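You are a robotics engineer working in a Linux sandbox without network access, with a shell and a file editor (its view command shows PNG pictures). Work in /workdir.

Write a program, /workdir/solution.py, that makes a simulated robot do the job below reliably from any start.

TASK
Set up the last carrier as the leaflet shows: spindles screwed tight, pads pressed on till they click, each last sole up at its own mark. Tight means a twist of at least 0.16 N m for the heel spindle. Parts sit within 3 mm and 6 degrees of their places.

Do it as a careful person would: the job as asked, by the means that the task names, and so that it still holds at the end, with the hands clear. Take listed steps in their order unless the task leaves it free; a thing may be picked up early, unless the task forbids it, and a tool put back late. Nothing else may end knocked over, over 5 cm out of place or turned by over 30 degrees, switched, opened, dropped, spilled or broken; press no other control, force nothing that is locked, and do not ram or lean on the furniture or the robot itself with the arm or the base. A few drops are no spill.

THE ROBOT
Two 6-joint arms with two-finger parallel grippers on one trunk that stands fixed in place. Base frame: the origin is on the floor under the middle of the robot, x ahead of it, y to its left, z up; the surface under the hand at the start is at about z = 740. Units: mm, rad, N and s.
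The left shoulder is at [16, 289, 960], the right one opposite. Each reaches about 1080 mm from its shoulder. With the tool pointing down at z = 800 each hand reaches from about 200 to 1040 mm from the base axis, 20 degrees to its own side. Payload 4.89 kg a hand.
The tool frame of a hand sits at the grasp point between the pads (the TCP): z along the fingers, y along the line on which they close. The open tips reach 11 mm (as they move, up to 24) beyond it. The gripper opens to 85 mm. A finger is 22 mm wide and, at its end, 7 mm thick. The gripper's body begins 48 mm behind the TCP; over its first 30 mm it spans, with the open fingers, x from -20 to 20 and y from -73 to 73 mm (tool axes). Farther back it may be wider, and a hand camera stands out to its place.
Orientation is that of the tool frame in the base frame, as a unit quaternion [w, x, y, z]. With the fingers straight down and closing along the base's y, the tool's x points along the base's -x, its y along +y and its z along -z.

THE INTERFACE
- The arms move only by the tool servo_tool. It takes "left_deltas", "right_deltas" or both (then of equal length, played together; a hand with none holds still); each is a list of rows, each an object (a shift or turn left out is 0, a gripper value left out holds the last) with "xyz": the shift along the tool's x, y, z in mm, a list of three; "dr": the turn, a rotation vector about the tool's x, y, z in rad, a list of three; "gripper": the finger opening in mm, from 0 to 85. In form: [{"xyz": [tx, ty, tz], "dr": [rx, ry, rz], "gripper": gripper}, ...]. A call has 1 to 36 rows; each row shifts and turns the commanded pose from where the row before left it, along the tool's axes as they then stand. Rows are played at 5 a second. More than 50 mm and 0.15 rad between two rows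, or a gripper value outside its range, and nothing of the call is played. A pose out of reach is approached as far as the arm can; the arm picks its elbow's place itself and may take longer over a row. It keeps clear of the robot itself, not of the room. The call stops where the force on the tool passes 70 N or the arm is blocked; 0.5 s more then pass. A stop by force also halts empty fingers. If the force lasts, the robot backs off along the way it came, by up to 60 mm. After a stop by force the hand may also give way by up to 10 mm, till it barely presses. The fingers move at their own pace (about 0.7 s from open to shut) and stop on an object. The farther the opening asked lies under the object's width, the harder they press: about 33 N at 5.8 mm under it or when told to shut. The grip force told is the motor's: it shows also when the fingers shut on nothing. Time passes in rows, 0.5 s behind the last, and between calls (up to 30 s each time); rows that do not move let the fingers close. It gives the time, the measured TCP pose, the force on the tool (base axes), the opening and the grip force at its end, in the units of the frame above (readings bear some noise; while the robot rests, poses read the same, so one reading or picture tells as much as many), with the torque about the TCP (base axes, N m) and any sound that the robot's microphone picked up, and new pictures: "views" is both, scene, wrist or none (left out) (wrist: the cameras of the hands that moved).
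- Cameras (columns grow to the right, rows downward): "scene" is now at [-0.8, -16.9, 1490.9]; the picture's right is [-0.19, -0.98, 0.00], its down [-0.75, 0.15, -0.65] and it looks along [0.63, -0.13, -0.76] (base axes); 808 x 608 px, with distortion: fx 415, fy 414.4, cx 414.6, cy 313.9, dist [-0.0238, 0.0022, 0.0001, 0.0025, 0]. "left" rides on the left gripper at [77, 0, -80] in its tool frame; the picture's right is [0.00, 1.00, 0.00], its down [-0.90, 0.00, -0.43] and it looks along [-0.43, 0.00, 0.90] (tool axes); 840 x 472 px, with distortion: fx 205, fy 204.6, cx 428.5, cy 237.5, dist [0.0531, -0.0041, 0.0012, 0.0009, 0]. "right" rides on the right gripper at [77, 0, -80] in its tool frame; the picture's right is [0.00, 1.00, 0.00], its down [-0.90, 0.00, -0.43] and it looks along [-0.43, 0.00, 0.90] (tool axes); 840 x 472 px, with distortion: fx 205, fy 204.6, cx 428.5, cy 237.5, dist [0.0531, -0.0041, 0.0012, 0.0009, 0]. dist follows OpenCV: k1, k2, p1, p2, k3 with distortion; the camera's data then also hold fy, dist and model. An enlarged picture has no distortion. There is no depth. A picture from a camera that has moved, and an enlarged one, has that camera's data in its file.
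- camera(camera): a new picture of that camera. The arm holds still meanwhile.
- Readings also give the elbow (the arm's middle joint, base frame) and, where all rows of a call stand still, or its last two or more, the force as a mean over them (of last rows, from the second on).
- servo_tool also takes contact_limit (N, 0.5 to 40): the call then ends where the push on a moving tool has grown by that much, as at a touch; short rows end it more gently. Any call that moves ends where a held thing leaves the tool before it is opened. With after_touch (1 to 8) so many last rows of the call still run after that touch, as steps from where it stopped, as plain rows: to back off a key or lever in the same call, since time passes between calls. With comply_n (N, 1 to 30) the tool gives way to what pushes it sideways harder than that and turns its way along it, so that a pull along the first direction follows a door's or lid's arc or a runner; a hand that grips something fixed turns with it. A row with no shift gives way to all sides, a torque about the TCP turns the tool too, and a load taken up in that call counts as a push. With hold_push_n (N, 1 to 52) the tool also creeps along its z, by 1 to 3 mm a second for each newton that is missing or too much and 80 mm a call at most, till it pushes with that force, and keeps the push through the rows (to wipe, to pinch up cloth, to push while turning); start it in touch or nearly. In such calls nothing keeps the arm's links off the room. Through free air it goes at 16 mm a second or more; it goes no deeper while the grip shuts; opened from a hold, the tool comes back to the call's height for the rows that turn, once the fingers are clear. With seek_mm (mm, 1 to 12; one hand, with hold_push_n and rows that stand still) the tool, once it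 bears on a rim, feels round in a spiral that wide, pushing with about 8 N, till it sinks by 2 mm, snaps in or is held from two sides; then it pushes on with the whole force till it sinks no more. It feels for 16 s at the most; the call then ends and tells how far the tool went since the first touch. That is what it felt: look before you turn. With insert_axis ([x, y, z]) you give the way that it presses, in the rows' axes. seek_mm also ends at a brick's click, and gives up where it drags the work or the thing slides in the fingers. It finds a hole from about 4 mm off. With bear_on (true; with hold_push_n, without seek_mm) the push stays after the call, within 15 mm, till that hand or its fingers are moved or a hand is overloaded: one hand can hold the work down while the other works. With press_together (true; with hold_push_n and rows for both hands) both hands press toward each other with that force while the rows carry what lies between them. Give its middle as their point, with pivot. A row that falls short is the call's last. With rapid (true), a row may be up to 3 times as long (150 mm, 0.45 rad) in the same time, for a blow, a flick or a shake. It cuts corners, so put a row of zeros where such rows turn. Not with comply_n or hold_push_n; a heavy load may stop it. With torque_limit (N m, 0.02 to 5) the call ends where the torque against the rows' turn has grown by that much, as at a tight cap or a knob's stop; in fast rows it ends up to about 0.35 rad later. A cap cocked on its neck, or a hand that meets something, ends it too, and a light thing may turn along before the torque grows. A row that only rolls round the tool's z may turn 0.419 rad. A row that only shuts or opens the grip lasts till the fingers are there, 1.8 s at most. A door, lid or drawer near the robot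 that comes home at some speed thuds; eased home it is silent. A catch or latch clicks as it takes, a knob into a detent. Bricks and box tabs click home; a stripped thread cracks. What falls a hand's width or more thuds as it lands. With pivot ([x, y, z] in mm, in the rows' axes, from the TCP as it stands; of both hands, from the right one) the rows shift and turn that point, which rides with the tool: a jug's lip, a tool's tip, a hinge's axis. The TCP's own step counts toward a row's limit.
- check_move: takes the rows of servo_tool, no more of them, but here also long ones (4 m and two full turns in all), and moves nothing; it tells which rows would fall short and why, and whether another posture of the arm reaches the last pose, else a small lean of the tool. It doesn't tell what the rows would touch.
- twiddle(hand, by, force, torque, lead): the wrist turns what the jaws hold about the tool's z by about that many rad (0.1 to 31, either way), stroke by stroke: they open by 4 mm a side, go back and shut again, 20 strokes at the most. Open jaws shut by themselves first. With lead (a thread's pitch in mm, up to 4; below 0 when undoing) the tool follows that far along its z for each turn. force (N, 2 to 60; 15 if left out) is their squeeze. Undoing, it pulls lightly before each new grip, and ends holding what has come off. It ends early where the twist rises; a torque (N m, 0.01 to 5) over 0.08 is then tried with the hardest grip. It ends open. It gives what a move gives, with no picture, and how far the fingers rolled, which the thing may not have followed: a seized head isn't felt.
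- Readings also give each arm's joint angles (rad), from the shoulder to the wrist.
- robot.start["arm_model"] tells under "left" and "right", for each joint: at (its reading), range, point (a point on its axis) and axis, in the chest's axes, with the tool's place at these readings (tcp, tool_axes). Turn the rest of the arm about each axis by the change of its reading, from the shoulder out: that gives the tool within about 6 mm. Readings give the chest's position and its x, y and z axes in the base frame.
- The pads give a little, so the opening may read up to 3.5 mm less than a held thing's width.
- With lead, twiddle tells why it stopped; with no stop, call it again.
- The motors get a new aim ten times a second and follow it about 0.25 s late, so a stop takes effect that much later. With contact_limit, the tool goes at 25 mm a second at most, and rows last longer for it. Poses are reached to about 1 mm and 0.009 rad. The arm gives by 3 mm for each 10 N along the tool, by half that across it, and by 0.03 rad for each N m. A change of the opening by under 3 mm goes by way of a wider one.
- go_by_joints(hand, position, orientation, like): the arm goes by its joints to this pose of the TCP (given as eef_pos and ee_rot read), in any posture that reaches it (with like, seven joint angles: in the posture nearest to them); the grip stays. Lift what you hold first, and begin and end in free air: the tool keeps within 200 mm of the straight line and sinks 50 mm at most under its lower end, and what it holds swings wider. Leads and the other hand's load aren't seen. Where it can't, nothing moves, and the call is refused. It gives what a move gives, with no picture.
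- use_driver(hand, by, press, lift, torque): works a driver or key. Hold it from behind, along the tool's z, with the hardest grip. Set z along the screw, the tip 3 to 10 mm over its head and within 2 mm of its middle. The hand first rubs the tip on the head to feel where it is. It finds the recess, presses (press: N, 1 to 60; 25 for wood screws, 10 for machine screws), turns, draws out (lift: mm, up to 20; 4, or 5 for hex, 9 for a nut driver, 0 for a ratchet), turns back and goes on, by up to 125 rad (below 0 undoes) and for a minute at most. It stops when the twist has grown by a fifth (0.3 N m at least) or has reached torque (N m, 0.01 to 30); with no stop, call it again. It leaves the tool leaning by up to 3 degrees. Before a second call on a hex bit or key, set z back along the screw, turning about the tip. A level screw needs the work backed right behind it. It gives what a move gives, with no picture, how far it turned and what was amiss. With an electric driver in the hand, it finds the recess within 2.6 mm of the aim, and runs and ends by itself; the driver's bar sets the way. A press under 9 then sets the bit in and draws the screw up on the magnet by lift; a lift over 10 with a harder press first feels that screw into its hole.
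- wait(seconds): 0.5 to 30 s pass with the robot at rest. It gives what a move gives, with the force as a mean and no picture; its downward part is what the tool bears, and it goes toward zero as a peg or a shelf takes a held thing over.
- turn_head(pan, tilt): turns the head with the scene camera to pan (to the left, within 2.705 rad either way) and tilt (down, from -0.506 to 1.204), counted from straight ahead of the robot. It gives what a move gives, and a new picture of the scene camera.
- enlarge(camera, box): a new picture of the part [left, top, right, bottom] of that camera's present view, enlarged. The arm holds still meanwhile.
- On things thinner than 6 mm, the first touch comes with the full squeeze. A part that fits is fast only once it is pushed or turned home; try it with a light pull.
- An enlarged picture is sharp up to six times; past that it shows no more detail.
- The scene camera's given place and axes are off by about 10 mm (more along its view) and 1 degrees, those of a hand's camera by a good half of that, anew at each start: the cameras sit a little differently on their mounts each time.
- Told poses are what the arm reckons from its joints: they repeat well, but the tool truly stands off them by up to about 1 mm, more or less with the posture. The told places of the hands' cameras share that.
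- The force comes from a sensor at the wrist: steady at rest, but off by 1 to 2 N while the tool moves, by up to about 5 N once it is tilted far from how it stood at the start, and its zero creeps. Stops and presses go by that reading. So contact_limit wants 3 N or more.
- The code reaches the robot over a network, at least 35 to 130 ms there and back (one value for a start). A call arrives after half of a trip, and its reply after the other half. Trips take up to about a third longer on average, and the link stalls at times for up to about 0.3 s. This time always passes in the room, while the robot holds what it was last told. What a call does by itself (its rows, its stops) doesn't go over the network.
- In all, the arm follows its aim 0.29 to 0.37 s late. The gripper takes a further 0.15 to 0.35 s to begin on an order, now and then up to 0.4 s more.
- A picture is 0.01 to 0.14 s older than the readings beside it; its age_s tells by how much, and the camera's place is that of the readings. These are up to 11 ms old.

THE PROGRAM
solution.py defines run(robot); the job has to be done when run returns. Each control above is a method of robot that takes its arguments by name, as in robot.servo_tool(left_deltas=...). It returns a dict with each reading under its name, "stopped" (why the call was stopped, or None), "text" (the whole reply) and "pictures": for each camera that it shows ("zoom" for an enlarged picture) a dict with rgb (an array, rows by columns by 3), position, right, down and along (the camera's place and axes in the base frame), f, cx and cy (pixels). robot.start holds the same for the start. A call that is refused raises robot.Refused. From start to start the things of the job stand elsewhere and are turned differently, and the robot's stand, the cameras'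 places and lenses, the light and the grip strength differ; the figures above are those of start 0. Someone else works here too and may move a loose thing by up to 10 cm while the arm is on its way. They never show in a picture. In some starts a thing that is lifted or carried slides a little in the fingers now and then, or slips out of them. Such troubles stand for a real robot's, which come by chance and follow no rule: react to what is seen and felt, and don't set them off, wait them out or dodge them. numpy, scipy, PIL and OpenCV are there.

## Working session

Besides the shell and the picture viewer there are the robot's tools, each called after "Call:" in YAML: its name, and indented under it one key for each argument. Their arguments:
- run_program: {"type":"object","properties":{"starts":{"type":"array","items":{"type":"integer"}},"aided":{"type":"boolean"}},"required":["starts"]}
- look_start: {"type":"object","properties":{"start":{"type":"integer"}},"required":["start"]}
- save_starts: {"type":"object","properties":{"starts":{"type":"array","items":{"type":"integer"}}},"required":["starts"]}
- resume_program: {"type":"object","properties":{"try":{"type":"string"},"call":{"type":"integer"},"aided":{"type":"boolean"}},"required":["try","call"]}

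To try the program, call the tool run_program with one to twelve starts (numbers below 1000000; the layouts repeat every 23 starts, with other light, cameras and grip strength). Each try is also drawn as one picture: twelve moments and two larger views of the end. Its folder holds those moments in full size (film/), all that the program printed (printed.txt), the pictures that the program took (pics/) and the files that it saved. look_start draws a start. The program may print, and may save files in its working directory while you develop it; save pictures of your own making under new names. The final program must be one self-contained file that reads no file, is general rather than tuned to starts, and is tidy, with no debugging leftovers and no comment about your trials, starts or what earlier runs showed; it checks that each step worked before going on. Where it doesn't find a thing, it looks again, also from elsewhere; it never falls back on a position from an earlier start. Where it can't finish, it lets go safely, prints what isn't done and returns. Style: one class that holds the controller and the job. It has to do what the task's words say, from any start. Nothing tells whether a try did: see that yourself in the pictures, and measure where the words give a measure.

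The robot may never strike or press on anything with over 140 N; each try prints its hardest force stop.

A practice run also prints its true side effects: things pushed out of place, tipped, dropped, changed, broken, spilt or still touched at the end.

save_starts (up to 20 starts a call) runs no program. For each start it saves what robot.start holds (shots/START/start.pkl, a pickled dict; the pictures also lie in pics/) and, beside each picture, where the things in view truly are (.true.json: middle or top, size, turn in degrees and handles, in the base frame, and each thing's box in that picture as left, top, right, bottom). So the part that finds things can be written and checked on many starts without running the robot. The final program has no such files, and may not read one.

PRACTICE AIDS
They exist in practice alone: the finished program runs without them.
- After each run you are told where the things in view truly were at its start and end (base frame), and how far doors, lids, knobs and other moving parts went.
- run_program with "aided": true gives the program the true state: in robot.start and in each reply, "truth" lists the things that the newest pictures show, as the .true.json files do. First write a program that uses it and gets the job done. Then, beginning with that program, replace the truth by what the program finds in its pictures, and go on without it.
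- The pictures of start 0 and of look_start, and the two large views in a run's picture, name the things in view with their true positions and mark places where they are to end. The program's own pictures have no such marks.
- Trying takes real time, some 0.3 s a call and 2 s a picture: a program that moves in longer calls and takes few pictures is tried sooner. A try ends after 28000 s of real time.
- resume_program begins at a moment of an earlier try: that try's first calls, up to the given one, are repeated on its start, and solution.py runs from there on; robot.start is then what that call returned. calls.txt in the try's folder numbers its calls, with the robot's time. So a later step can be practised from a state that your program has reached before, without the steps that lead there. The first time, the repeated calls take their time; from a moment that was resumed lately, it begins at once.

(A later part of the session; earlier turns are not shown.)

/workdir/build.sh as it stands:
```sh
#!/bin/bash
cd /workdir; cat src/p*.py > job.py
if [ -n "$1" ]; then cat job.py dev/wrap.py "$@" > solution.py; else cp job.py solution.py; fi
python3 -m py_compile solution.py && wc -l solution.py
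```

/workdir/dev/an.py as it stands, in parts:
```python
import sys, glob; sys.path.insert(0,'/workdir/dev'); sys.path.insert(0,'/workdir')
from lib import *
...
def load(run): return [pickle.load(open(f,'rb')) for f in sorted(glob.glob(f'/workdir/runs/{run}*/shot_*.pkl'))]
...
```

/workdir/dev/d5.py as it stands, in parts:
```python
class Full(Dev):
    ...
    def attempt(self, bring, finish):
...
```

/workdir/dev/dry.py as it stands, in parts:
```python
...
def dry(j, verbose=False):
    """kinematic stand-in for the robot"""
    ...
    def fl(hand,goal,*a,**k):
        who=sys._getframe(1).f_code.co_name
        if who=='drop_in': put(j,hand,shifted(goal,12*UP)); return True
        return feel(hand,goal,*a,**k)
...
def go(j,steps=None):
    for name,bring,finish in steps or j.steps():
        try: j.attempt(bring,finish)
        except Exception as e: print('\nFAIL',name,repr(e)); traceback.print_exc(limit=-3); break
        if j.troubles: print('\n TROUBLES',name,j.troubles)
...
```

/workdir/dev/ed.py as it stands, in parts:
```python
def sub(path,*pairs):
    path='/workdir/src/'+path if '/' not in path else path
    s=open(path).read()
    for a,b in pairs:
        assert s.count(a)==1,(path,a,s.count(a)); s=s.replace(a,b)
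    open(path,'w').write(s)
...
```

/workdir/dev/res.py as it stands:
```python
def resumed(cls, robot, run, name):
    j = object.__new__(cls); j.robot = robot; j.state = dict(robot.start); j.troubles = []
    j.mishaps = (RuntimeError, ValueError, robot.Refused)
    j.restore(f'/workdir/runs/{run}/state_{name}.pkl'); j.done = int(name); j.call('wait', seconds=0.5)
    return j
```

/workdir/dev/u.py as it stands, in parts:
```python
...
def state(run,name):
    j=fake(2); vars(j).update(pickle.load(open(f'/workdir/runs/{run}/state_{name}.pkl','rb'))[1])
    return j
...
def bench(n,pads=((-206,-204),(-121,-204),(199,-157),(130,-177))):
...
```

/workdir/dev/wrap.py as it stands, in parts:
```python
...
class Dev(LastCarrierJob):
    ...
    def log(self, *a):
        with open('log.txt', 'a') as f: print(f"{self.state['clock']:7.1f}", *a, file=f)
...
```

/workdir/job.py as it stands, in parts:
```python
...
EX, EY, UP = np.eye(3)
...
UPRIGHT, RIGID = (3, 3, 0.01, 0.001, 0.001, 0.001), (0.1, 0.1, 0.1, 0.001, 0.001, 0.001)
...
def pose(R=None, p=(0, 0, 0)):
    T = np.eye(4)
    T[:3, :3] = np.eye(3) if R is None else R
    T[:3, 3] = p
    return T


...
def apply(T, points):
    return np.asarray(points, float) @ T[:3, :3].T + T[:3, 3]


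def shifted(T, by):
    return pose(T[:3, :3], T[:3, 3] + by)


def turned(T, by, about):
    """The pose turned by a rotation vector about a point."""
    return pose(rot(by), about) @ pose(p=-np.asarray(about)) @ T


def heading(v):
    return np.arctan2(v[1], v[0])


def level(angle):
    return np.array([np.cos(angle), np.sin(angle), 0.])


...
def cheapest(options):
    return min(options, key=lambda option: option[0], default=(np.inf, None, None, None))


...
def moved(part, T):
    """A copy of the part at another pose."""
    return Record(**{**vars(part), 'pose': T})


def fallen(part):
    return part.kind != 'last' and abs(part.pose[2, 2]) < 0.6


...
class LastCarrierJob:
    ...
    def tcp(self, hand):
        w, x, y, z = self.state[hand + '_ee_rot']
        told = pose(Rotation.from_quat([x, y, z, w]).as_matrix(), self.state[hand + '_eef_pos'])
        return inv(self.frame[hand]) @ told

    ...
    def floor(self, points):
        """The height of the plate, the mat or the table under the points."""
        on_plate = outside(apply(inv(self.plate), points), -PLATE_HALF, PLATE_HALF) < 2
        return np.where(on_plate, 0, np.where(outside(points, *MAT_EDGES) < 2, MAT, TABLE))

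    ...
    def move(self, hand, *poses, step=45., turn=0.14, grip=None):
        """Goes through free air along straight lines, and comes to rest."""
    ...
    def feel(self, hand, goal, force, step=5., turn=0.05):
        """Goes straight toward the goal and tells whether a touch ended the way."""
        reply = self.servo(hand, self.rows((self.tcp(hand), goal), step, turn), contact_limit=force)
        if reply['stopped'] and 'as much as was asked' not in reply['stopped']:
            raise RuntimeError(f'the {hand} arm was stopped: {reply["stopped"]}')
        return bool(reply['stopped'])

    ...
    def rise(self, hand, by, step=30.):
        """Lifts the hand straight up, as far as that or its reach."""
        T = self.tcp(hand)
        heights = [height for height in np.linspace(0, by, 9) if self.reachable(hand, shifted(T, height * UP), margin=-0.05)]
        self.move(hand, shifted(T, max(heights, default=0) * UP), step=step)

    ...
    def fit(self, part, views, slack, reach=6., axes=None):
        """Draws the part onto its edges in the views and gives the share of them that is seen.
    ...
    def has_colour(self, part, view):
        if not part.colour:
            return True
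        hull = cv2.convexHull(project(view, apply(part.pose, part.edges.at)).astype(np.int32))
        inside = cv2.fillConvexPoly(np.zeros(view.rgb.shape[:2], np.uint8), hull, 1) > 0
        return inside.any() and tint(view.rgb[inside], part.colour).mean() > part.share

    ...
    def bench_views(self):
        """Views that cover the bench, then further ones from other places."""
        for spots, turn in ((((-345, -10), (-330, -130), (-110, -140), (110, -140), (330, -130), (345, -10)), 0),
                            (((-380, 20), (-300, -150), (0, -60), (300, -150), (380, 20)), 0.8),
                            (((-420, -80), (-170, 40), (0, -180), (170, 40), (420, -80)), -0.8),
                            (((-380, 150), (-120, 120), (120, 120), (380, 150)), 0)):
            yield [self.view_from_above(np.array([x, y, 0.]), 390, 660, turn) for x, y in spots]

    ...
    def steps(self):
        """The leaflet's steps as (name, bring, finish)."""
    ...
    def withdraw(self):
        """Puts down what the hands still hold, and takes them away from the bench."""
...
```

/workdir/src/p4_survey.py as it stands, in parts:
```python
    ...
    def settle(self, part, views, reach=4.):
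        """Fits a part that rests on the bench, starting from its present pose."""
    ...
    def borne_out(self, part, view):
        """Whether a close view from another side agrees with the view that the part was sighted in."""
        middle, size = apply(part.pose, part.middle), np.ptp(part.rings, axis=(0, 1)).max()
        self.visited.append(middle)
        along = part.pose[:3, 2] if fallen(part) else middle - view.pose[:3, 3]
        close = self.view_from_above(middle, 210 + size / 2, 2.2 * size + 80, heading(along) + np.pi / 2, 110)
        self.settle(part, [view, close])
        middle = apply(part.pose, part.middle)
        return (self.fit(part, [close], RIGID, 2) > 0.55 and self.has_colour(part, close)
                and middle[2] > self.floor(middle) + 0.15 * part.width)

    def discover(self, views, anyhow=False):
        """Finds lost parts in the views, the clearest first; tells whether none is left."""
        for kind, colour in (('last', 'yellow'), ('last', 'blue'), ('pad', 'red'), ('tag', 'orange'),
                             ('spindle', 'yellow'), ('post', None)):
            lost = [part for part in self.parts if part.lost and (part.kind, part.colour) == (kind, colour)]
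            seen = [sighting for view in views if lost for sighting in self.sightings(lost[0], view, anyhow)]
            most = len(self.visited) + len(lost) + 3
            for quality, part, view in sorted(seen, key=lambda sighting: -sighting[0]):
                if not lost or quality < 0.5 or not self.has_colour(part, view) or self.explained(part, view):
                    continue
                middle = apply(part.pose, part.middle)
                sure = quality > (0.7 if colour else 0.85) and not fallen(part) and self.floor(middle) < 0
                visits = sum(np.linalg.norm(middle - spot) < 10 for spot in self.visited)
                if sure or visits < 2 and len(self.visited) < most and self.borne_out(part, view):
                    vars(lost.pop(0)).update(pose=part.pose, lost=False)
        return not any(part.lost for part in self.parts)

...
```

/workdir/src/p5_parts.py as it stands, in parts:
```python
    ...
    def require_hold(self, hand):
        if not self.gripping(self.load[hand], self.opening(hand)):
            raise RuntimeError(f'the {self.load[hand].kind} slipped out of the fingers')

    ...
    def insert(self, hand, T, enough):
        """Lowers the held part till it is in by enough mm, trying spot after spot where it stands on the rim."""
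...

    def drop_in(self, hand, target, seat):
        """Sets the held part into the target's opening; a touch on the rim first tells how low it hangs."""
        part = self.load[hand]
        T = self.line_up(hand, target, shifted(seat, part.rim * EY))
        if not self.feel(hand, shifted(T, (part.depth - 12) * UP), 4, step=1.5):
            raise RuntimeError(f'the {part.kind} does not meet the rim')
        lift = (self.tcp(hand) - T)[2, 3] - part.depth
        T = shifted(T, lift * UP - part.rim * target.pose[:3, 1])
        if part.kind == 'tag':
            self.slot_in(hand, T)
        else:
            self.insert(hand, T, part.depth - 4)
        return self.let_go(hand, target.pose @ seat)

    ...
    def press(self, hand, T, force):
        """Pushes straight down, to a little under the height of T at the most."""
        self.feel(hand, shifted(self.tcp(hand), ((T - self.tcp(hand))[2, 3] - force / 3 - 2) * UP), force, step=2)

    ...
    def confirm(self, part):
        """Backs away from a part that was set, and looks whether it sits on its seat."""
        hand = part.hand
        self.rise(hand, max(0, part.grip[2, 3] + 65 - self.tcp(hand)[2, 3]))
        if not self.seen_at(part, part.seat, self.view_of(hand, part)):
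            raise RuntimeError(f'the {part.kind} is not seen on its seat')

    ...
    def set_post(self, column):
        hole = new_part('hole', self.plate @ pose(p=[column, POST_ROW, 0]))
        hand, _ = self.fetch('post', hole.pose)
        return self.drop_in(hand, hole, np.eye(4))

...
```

```bash
cd /workdir && cat > /tmp/e6.py <<'E'
import sys; sys.path.insert(0,'/workdir/dev')
from ed import *
sub('p4_survey.py',("""        self.settle(part, [view, close])
        middle = apply(part.pose, part.middle)
        return (self.fit(part, [close], RIGID, 2) > 0.55 and self.has_colour(part, close)
                and middle[2] > self.floor(middle) + 0.15 * part.width)
""","""        starts = itertools.product((0, -12, 12, -24, 24), (0, -5, 5), (0, -0.12, 0.12)) if fallen(part) else [(0, 0, 0)]
        twins = [moved(part, turned(shifted(part.pose, ahead * along + aside * np.cross(UP, along)), turn * UP, middle))
                 for ahead, aside, turn in starts]
        cost, part.pose = cheapest((-self.settle(twin, [view, close]), twin.pose) for twin in twins)
        middle = apply(part.pose, part.middle)
        return (self.fit(part, [close], RIGID, 2) > 0.55 and middle[2] > self.floor(middle) + 0.1 * part.width
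                and (self.has_colour(part, close) if part.colour else -cost > 0.6 + 0.12 * fallen(part)))
"""),("if not lost or quality < 0.5 or","if not lost or quality < 0.45 or"))
sub('p5_parts.py',('''    def drop_in(self''','''    def plug_in(self, hand, T):
        """Sets the held part's stub into its hole.

        Where it stands on the rim it is wiped over the hole, lightly and only along the line on
        which the fingers close, as a push across that line would tip it between them.
        """
        part, along = self.load[hand], level(heading(T[:3, 1]))

        def entered():
            return part.depth - (self.tcp(hand) - T)[2, 3]

        for lane, half in [(0, 0)] + [(lane, 4.5) for lane in (0, 1.3, -1.3, 2.6, -2.6, 0.6, -0.6, 3.9, -3.9)]:
            start = shifted(T, lane * np.cross(UP, along) - half * along + (part.depth + 3) * UP)
            self.move(hand, shifted(self.tcp(hand), (start - self.tcp(hand))[2, 3] * UP), start, step=4)
            if self.feel(hand, shifted(start, -7 * UP), 4, step=1) and half:
                self.move(hand, shifted(self.tcp(hand), -1.5 * UP))
                self.feel(hand, shifted(self.tcp(hand), 2 * half * along), 6, step=0.7)
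            if entered() > 0.9:
                self.press(hand, T, part.push)
            self.require_hold(hand)
            if entered() > part.depth - 4:
                return
        raise RuntimeError(f'the {part.kind} does not go in')

    def drop_in(self'''),
("            self.insert(hand, T, part.depth - 4)\n","            self.plug_in(hand, T)\n"))
E
python3 /tmp/e6.py; cat > dev/d9.py <<'E'
class Exp(Full):
    def plug_in(self, hand, T):
        part = self.load[hand]; self.log('AXIS', T[:3, 1], T[:3, 3])
        for bias in ((2.2, 0, 0), (0, 2.2, 0), (-2, -1.5, 0), (0, 0, 0)):
            self.log('BIAS', bias); super().plug_in(hand, shifted(T, bias)); self.log('IN', self.tcp(hand)[:3, 3])
            if any(bias): self.rise(hand, 18, step=4)
    def work(self):
        try:
            for step in self.steps()[4:5]: self.attempt(*step[1:])
        except Exception: print(traceback.format_exc()[-900:])
    def take_stock(self, part): raise KeyError
def run(robot):
    j = resumed(Exp, robot, '031_start14', '4'); t = time.time(); j.take_stock = None
    try: j.confirm(j.set_post(-156.))
    except Exception: print(traceback.format_exc()[-900:])
    print('clock', round(j.state['clock']), 'wall', round(time.time() - t))
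E
./build.sh dev/d5.py dev/res.py dev/d9.py
```

```text
2308 solution.py
```

Call:
resume_program:
  try: "031_start14"
  call: 327
  aided: false

```text
start 14: the program ran to its end; ended at 757 s after 53 calls; force stops 0; side effects: none; picture: runs/034_start14/film.png
truly, at the start (base frame, mm): carrier plate middle [536.0, 490.0, 763.0], turned -90.0 degrees; toe post middle [354.0, 230.0, 799.0], turned -90.0 degrees; left-foot yellow last middle [541.0, 770.0, 779.0], turned -8.0 degrees; toe post middle [354.0, 170.0, 799.0], turned -90.0 degrees; right-foot yellow last middle [541.0, 80.0, 779.0], turned 8.0 degrees; toe post middle [354.0, 110.0, 799.0], turned -90.0 degrees; left-foot blue last middle [541.0, 900.0, 779.0], turned -8.0 degrees; toe post middle [354.0, 50.0, 799.0], turned -90.0 degrees; right-foot blue last middle [541.0, 210.0, 779.0], turned 8.0 degrees; lot tag middle [354.0, 490.0, 774.0], turned -90.0 degrees; heel spindle middle [354.0, 930.0, 800.0], turned -90.0 degrees; toe pad middle [382.0, 704.0, 757.0], turned -101.0 degrees; heel spindle middle [354.0, 870.0, 800.0], turned -90.0 degrees; toe pad middle [329.0, 614.0, 757.0], turned 140.0 degrees; heel spindle middle [354.0, 810.0, 800.0], turned -90.0 degrees; toe pad middle [391.0, 341.0, 757.0], turned 170.0 degrees
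truly, at the end (base frame, mm): carrier plate middle [536.0, 490.0, 763.0], turned -90.0 degrees; toe post middle [354.0, 230.0, 799.0], turned -90.0 degrees; left-foot yellow last middle [541.0, 770.0, 779.0], turned -8.0 degrees; toe post middle [354.0, 170.0, 799.0], turned -90.0 degrees; right-foot yellow last middle [541.0, 79.0, 779.0], turned 8.0 degrees; toe post middle [354.0, 110.0, 799.0], turned -90.0 degrees; left-foot blue last middle [541.0, 900.0, 779.0], turned -8.0 degrees; toe post middle [614.0, 646.0, 791.0], turned -15.0 degrees; right-foot blue last middle [541.0, 210.0, 779.0], turned 8.0 degrees; heel spindle middle [484.0, 438.0, 792.0], turned -9.0 degrees; toe pad middle [382.0, 704.0, 757.0], turned -101.0 degrees; heel spindle middle [484.0, 334.0, 792.0], turned -142.0 degrees; heel spindle middle [483.0, 646.0, 792.0], turned 6.0 degrees; toe pad middle [391.0, 341.0, 757.0], turned 170.0 degrees; heel spindle middle [483.0, 542.0, 792.0], turned -112.0 degrees; toe pad middle [312.0, 322.0, 754.0], turned 63.0 degrees
clock 757 wall 133
```

```bash
cd /workdir; r=$(ls runs | tail -1); echo $r; ./lg $r 338 700 | cut -c1-170; grep -h "AXIS\|BIAS\| IN " runs/$r/log.txt
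```

```text
034_start14
338 travel/move l 22 [-154.1 67.5 93.3] F [-0.3 0.4 -1.7] w 20.1 21.7
339 look left drop_in/line_up
 sight check_hold post 0.81 in tool [-0.46 0.53 44.76] moved [-0.05 0.53 1.32] [0 0 0]
 fit relocate hole 1.00 [-155.32 78.3 0] moved [0.68 -0.2 0] [0 0 0]
340 line_up/move l 3 [-155.3 85.7 93.2] F [0.2 0.4 -1.1] w 20.1 21.9
341 line_up/feel l 7 {6} [-155.5 85.5 62.2] F [0 0.3 -0.7] w 20.1 21.7
342 drop_in/feel l 14 {4} [-155.4 85.6 56.6] F [0.2 0.2 0.7] w 20.1 21.6 TOUCH6 
AXIS [1 0.06 0] [-155.34 78.69 45.65]
BIAS (2.2, 0, 0)
343 plug_in/move l 5 [-153.1 78.7 59.4] F [0.3 0.2 -1] w 20.1 21.8
344 plug_in/feel l 7 {4} [-153.3 79.0 56.5] F [0 0.3 0.6] w 20.1 21.7 TOUCH6 
345 plug_in/move l 5 [-157.5 78.0 59.4] F [0.1 0.1 -1.1] w 20.1 22.0
346 plug_in/feel l 7 {4} [-157.3 78.7 55.9] F [0.4 0.1 -0.9] w 20.1 22.3 TOUCH6 
347 plug_in/move l 3 [-156.8 78.8 55.0] F [1.5 0.3 1.2] w 20.1 22.3
348 plug_in/feel l 13 {6} [-154.6 78.6 54.6] F [-0.7 0.3 -0.9] w 20.1 21.3 TOUCH10 
349 press/feel l 7 {9.0} [-155.3 79.2 43.8] F [-1.7 0.4 5.9] w 20.1 21.9
IN [-155.31 79.16 43.75]
350 rise/move l 7 [-154.6 79.3 58.1] F [0.1 -0.1 -1.1] w 20.1 21.5
BIAS (0, 2.2, 0)
351 plug_in/move l 4 [-154.5 80.7 59.6] F [0.1 0 -1.1] w 20.1 21.8
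352 plug_in/feel l 8 {4} [-155.5 79.9 52.4] F [-0.1 -0.2 -0.9] w 20.1 21.5
353 press/feel l 6 {9.0} [-155.5 79.9 43.8] F [0.4 -0.6 4.9] w 20.1 21.7
IN [-155.51 79.86 43.75]
354 rise/move l 7 [-155.9 80.2 59.0] F [0.1 -0.1 -1.4] w 20.1 21.9
BIAS (-2, -1.5, 0)
355 plug_in/move l 4 [-157.5 77.4 59.8] F [0 0.2 -1.2] w 20.1 21.3
356 plug_in/feel l 8 {4} [-157.5 77.3 56.6] F [0 0.1 0.5] w 20.1 21.5 TOUCH7 
357 plug_in/move l 5 [-161.8 76.7 59.5] F [0.2 0.2 -1.1] w 20.1 21.7
358 plug_in/feel l 7 {4} [-161.8 77.0 56.5] F [0 -0.1 1.2] w 20.1 21.5 TOUCH6 
359 plug_in/move l 3 [-161.8 77.0 56.5] F [0.1 -0.4 2.8] w 20.1 21.5
360 plug_in/feel l 13 {6} [-153.8 77.2 56.6] F [-3.1 0.4 2.4] w 20.1 21.9
361 plug_in/move l 6 [-160.8 78.5 57.8] F [0.2 0.1 -1] w 20.1 21.7
362 plug_in/feel l 6 {4} [-160.7 78.8 56.5] F [-0.1 -0.3 1.1] w 20.1 22.2 TOUCH5 
363 plug_in/move l 3 [-160.7 78.8 56.5] F [0.2 -0.3 2.9] w 20.1 22.2
364 plug_in/feel l 13 {6} [-153.9 79.0 56.0] F [-5 -0.2 0.4] w 20.1 21.9
365 plug_in/move l 6 [-159.4 75.4 58.4] F [0.1 0.1 -1.2] w 20.1 22.7
366 plug_in/feel l 7 {4} [-160.7 76.0 56.5] F [0 0.4 0.6] w 20.1 22.2 TOUCH6 
367 plug_in/move l 3 [-160.7 76.0 56.5] F [-0.2 -0.1 2.9] w 20.1 21.7
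368 plug_in/feel l 13 {6} [-151.8 76.1 56.6] F [-1.6 -0.2 2.6] w 20.1 21.5
369 plug_in/move l 6 [-161.7 79.8 57.8] F [0.2 -0.1 -1.3] w 20.1 21.8
370 plug_in/feel l 6 {4} [-161.7 80.1 56.4] F [0.1 0.3 0.8] w 20.1 22.0 TOUCH6 
371 plug_in/move l 3 [-161.7 80.1 56.4] F [0.2 -0.4 2.9] w 20.1 21.7
372 plug_in/feel l 13 {6} [-154.5 80.5 55.2] F [-3.2 0.2 0.1] w 20.1 21.9
373 press/feel l 8 {9.0} [-154.8 80.1 43.6] F [-5.6 -2.4 5.3] w 20.1 21.7
IN [-154.81 80.06 43.65]
374 rise/move l 7 [-153.5 80.8 58.5] F [-0.2 -0.1 -1.3] w 20.1 21.8
BIAS (0, 0, 0)
375 plug_in/move l 4 [-154.7 78.7 59.6] F [-0.1 0.2 -1.3] w 20.1 22.1
376 plug_in/feel l 8 {4} [-155.4 79.0 52.1] F [0.2 0.7 -1.1] w 20.1 21.6
377 press/feel l 6 {9.0} [-155.6 78.9 43.5] F [0.2 -0.3 3.8] w 20.1 21.9
IN [-155.61 78.86 43.55]
378 let_go/fingers l 2 [-155.6 78.9 43.5] F [-0.1 0.1 0.6] w 36.1 0.0
379 rise/move l 5 [-155.5 78.3 106.8] F [0.3 -0.3 0.1] w 36.1 0.0
380 look left confirm/view_of
 fit seen_at post 0.78 [-155.08 78.69 0] moved [0.24 0.39 0] [0 0 0]
  684.0 AXIS [ 1.    0.06 -0.  ] [-155.34   78.69   45.65]
  684.0 BIAS (2.2, 0, 0)
  697.2 IN [-155.31   79.16   43.75]
  699.2 BIAS (0, 2.2, 0)
  704.9 IN [-155.51   79.86   43.75]
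  707.0 BIAS (-2, -1.5, 0)
  745.4 IN [-154.81   80.06   43.65]
  747.5 BIAS (0, 0, 0)
  753.1 IN [-155.61   78.86   43.55]
```

```bash
cd /workdir && cat > /tmp/e7.py <<'E'
import sys; sys.path.insert(0,'/workdir/dev')
from ed import *
sub('p5_parts.py',("(lane, 4.5) for lane","(lane, 5) for lane"),("            if entered() > 0.9:\n","            if entered() > 0.45:\n"))
E
python3 /tmp/e7.py; ./build.sh; sed -i "s/        if who=='drop_in': put/        if who=='plug_in': put(j,hand,goal); return False\n        if who=='drop_in': put/" dev/dry.py; cat > dev/h10.py <<'E'
from dry import *
for n in sys.argv[1:]:
    t=time.time(); j=dry(bench(eval(n))); print('stand',n,end=': ')
    try: print([[round(v.pose[2,3]) for v in vs] for vs in j.bench_views()],end=' ')
    except Exception as e: print('VIEWS',e)
    go(j); j.withdraw(); print(f'| rows {j.path:.0f}s cpu {time.time()-t:.0f}s',flush=True)
E
cd dev; (timeout 560 python3 h10.py 3 15 2 0 1 > /tmp/o1 2>&1 & timeout 560 python3 h10.py 5 7 16 13 9 > /tmp/o2 2>&1; wait; cat /tmp/o1 /tmp/o2)
```

```text
2206 solution.py
stand 3: [[372, 385, 386, 386, 386, 386], [308, 364, 388, 386, 386], [372, 385, 386, 386, 386], [322, 372, 386, 386]] l0.0>l0.0 l0.0>l0.0 l0.1>l0.1 l0.3>l0.3 l0.7>l0.7 r0.1>r0.1 r0.0>r0.0 r0.0>r0.0 r0.5>r0.5 r0.1>r0.1 r0.0>r0.0 l0.4>l0.4 l0.0>l0.0 r0.4>l0.1 r0.4>l0.1 l0.5>l0.5 r0.4>l0.3 l0.5>l0.5 r0.4>l0.1 | rows 840s cpu 106s
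stand 15: [[386, 386, 386, 386, 386, 386], [386, 386, 386, 386, 386], [386, 386, 386, 386, 386], [386, 386, 386, 386]] l0.0>l0.0 l0.0>l0.0 l0.0>l0.0 l0.0>l0.0 l0.0>l0.0 l0.0>l0.0 l0.0>l0.0 l0.0>l0.0 l0.0>l0.0 l0.0>l0.0 l0.0>l0.0 l0.1>l0.1 l0.1>l0.1 l0.2>r0.4 r0.4>l0.1 l0.2>l0.2 r0.4>l0.1 l0.2>l0.2 r0.4>l0.1 | rows 795s cpu 99s
stand 2: [[388, 386, 386, 386, 386, 386], [385, 386, 386, 386, 386], [385, 388, 386, 386, 386], [372, 385, 386, 386]] l0.0>l0.0 l0.0>l0.0 l0.0>l0.0 l0.0>l0.0 l0.1>l0.1 l0.0>l0.0 l0.0>l0.0 l0.0>l0.0 l0.1>l0.1 l0.0>l0.0 l0.0>l0.0 l0.0>l0.0 l0.0>l0.0 r0.4>l0.1 r0.4>l0.1 l0.2>r0.1 l0.4>l0.4 r0.4>l0.1 | rows 808s cpu 112s
stand 0: [[385, 388, 386, 386, 386, 386], [372, 386, 386, 386, 386], [385, 372, 386, 386, 386], [351, 372, 386, 386]] l0.0>l0.0 l0.0>l0.0 l0.0>l0.0 l0.0>l0.0 r0.1>r0.1 r0.0>r0.0 r0.0>r0.0 r0.2>r0.2 r0.1>r0.1 r0.0>r0.0 r0.0>r0.0 r0.0>r0.0 r0.0>r0.0 r0.4>l0.2 r0.4>l0.2 l0.5>l0.5 r0.4>l0.1 l0.4>l0.4 r0.4>l0.2 | rows 805s cpu 106s
stand 1: [[372, 388, 386, 386, 386, 386], [372, 386, 386, 386, 388], [372, 372, 386, 388, 386], [322, 372, 386, 386]] l0.0>l0.0 l0.0>l0.0 l0.0>l0.0 l0.1>l0.1 l0.4>l0.4 r0.1>r0.1 r0.0>r0.0 r0.0>r0.0 l0.4>l0.4 r0.1>r0.1 r0.0>r0.0 l0.1>l0.1 l0.0>l0.0 r0.4>l0.1 r0.4>l0.1 l0.5>l0.5 r0.4>l0.1 l0.4>l0.4 r0.4>l0.1 | rows 826s cpu 116s
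stand 5: [[372, 388, 386, 386, 386, 386], [372, 388, 386, 386, 386], [372, 372, 386, 386, 386], [322, 372, 386, 386]] l0.0>l0.0 l0.0>l0.0 l0.0>l0.0 l0.1>l0.1 r0.4>r0.4 r0.0>r0.0 r0.0>r0.0 r0.0>r0.0 r0.4>r0.4 r0.0>r0.0 r0.0>r0.0 r0.2>r0.2 r0.0>r0.0 r0.4>l0.1 r0.4>l0.1 l0.5>l0.5 r0.4>l0.3 l0.5>l0.5 r0.4>l0.1 | rows 815s cpu 96s
stand 7: [[386, 386, 386, 386, 386, 386], [386, 386, 386, 386, 386], [386, 386, 386, 386, 386], [386, 386, 386, 386]] l0.0>l0.0 l0.0>l0.0 l0.0>l0.0 l0.0>l0.0 l0.0>l0.0 l0.0>l0.0 l0.0>l0.0 l0.1>l0.1 l0.0>l0.0 l0.1>l0.1 l0.1>l0.1 r0.1>r0.1 l0.5>l0.6 l0.4>r0.1 r0.4>l0.1 l0.2>l0.2 r0.4>l0.1 l0.2>l0.2 r0.4>l0.1 | rows 812s cpu 102s
stand 16: [[385, 388, 386, 386, 386, 386], [372, 386, 386, 386, 386], [385, 372, 386, 386, 386], [351, 372, 386, 386]] l0.0>l0.0 l0.0>l0.0 l0.0>l0.0 l0.0>l0.0 r0.1>r0.1 r0.0>r0.0 r0.0>r0.0 r0.1>r0.1 r0.3>r0.3 r0.0>r0.0 r0.0>r0.0 r0.0>r0.0 r0.0>r0.0 r0.4>l0.1 r0.4>l0.1 l0.5>l0.5 r0.4>l0.1 l0.4>l0.4 r0.4>l0.1 | rows 808s cpu 106s
stand 13: [[386, 386, 386, 386, 386, 386], [386, 386, 386, 386, 386], [386, 386, 386, 386, 386], [386, 386, 386, 386]] l0.0>l0.0 l0.0>l0.0 l0.0>l0.0 l0.0>l0.0 l0.0>l0.0 l0.0>l0.0 l0.0>l0.0 l0.0>l0.0 l0.0>l0.0 l0.0>l0.0 l0.0>l0.0 l0.1>l0.1 l0.2>l0.3 r0.4>l0.1 r0.4>l0.1 l0.2>l0.2 r0.4>l0.1 l0.2>l0.2 r0.4>l0.1 | rows 772s cpu 110s
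stand 9: [[385, 386, 386, 386, 386, 386], [385, 386, 386, 386, 386], [372, 385, 386, 388, 386], [351, 385, 386, 386]] l0.0>l0.0 l0.0>l0.0 l0.0>l0.0 l0.0>l0.0 r0.1>r0.1 r0.0>r0.0 r0.0>r0.0 l0.1>l0.1 r0.1>r0.1 r0.0>r0.0 r0.0>r0.0 r0.0>r0.0 r0.0>r0.0 r0.4>l0.1 r0.4>l0.1 l0.4>l0.4 r0.4>l0.1 l0.5>l0.5 r0.4>l0.1 | rows 811s cpu 105s
```

```bash
cd /workdir && cp -r src /tmp/src_035 && ./build.sh dev/d5.py
```

```text
2287 solution.py
```

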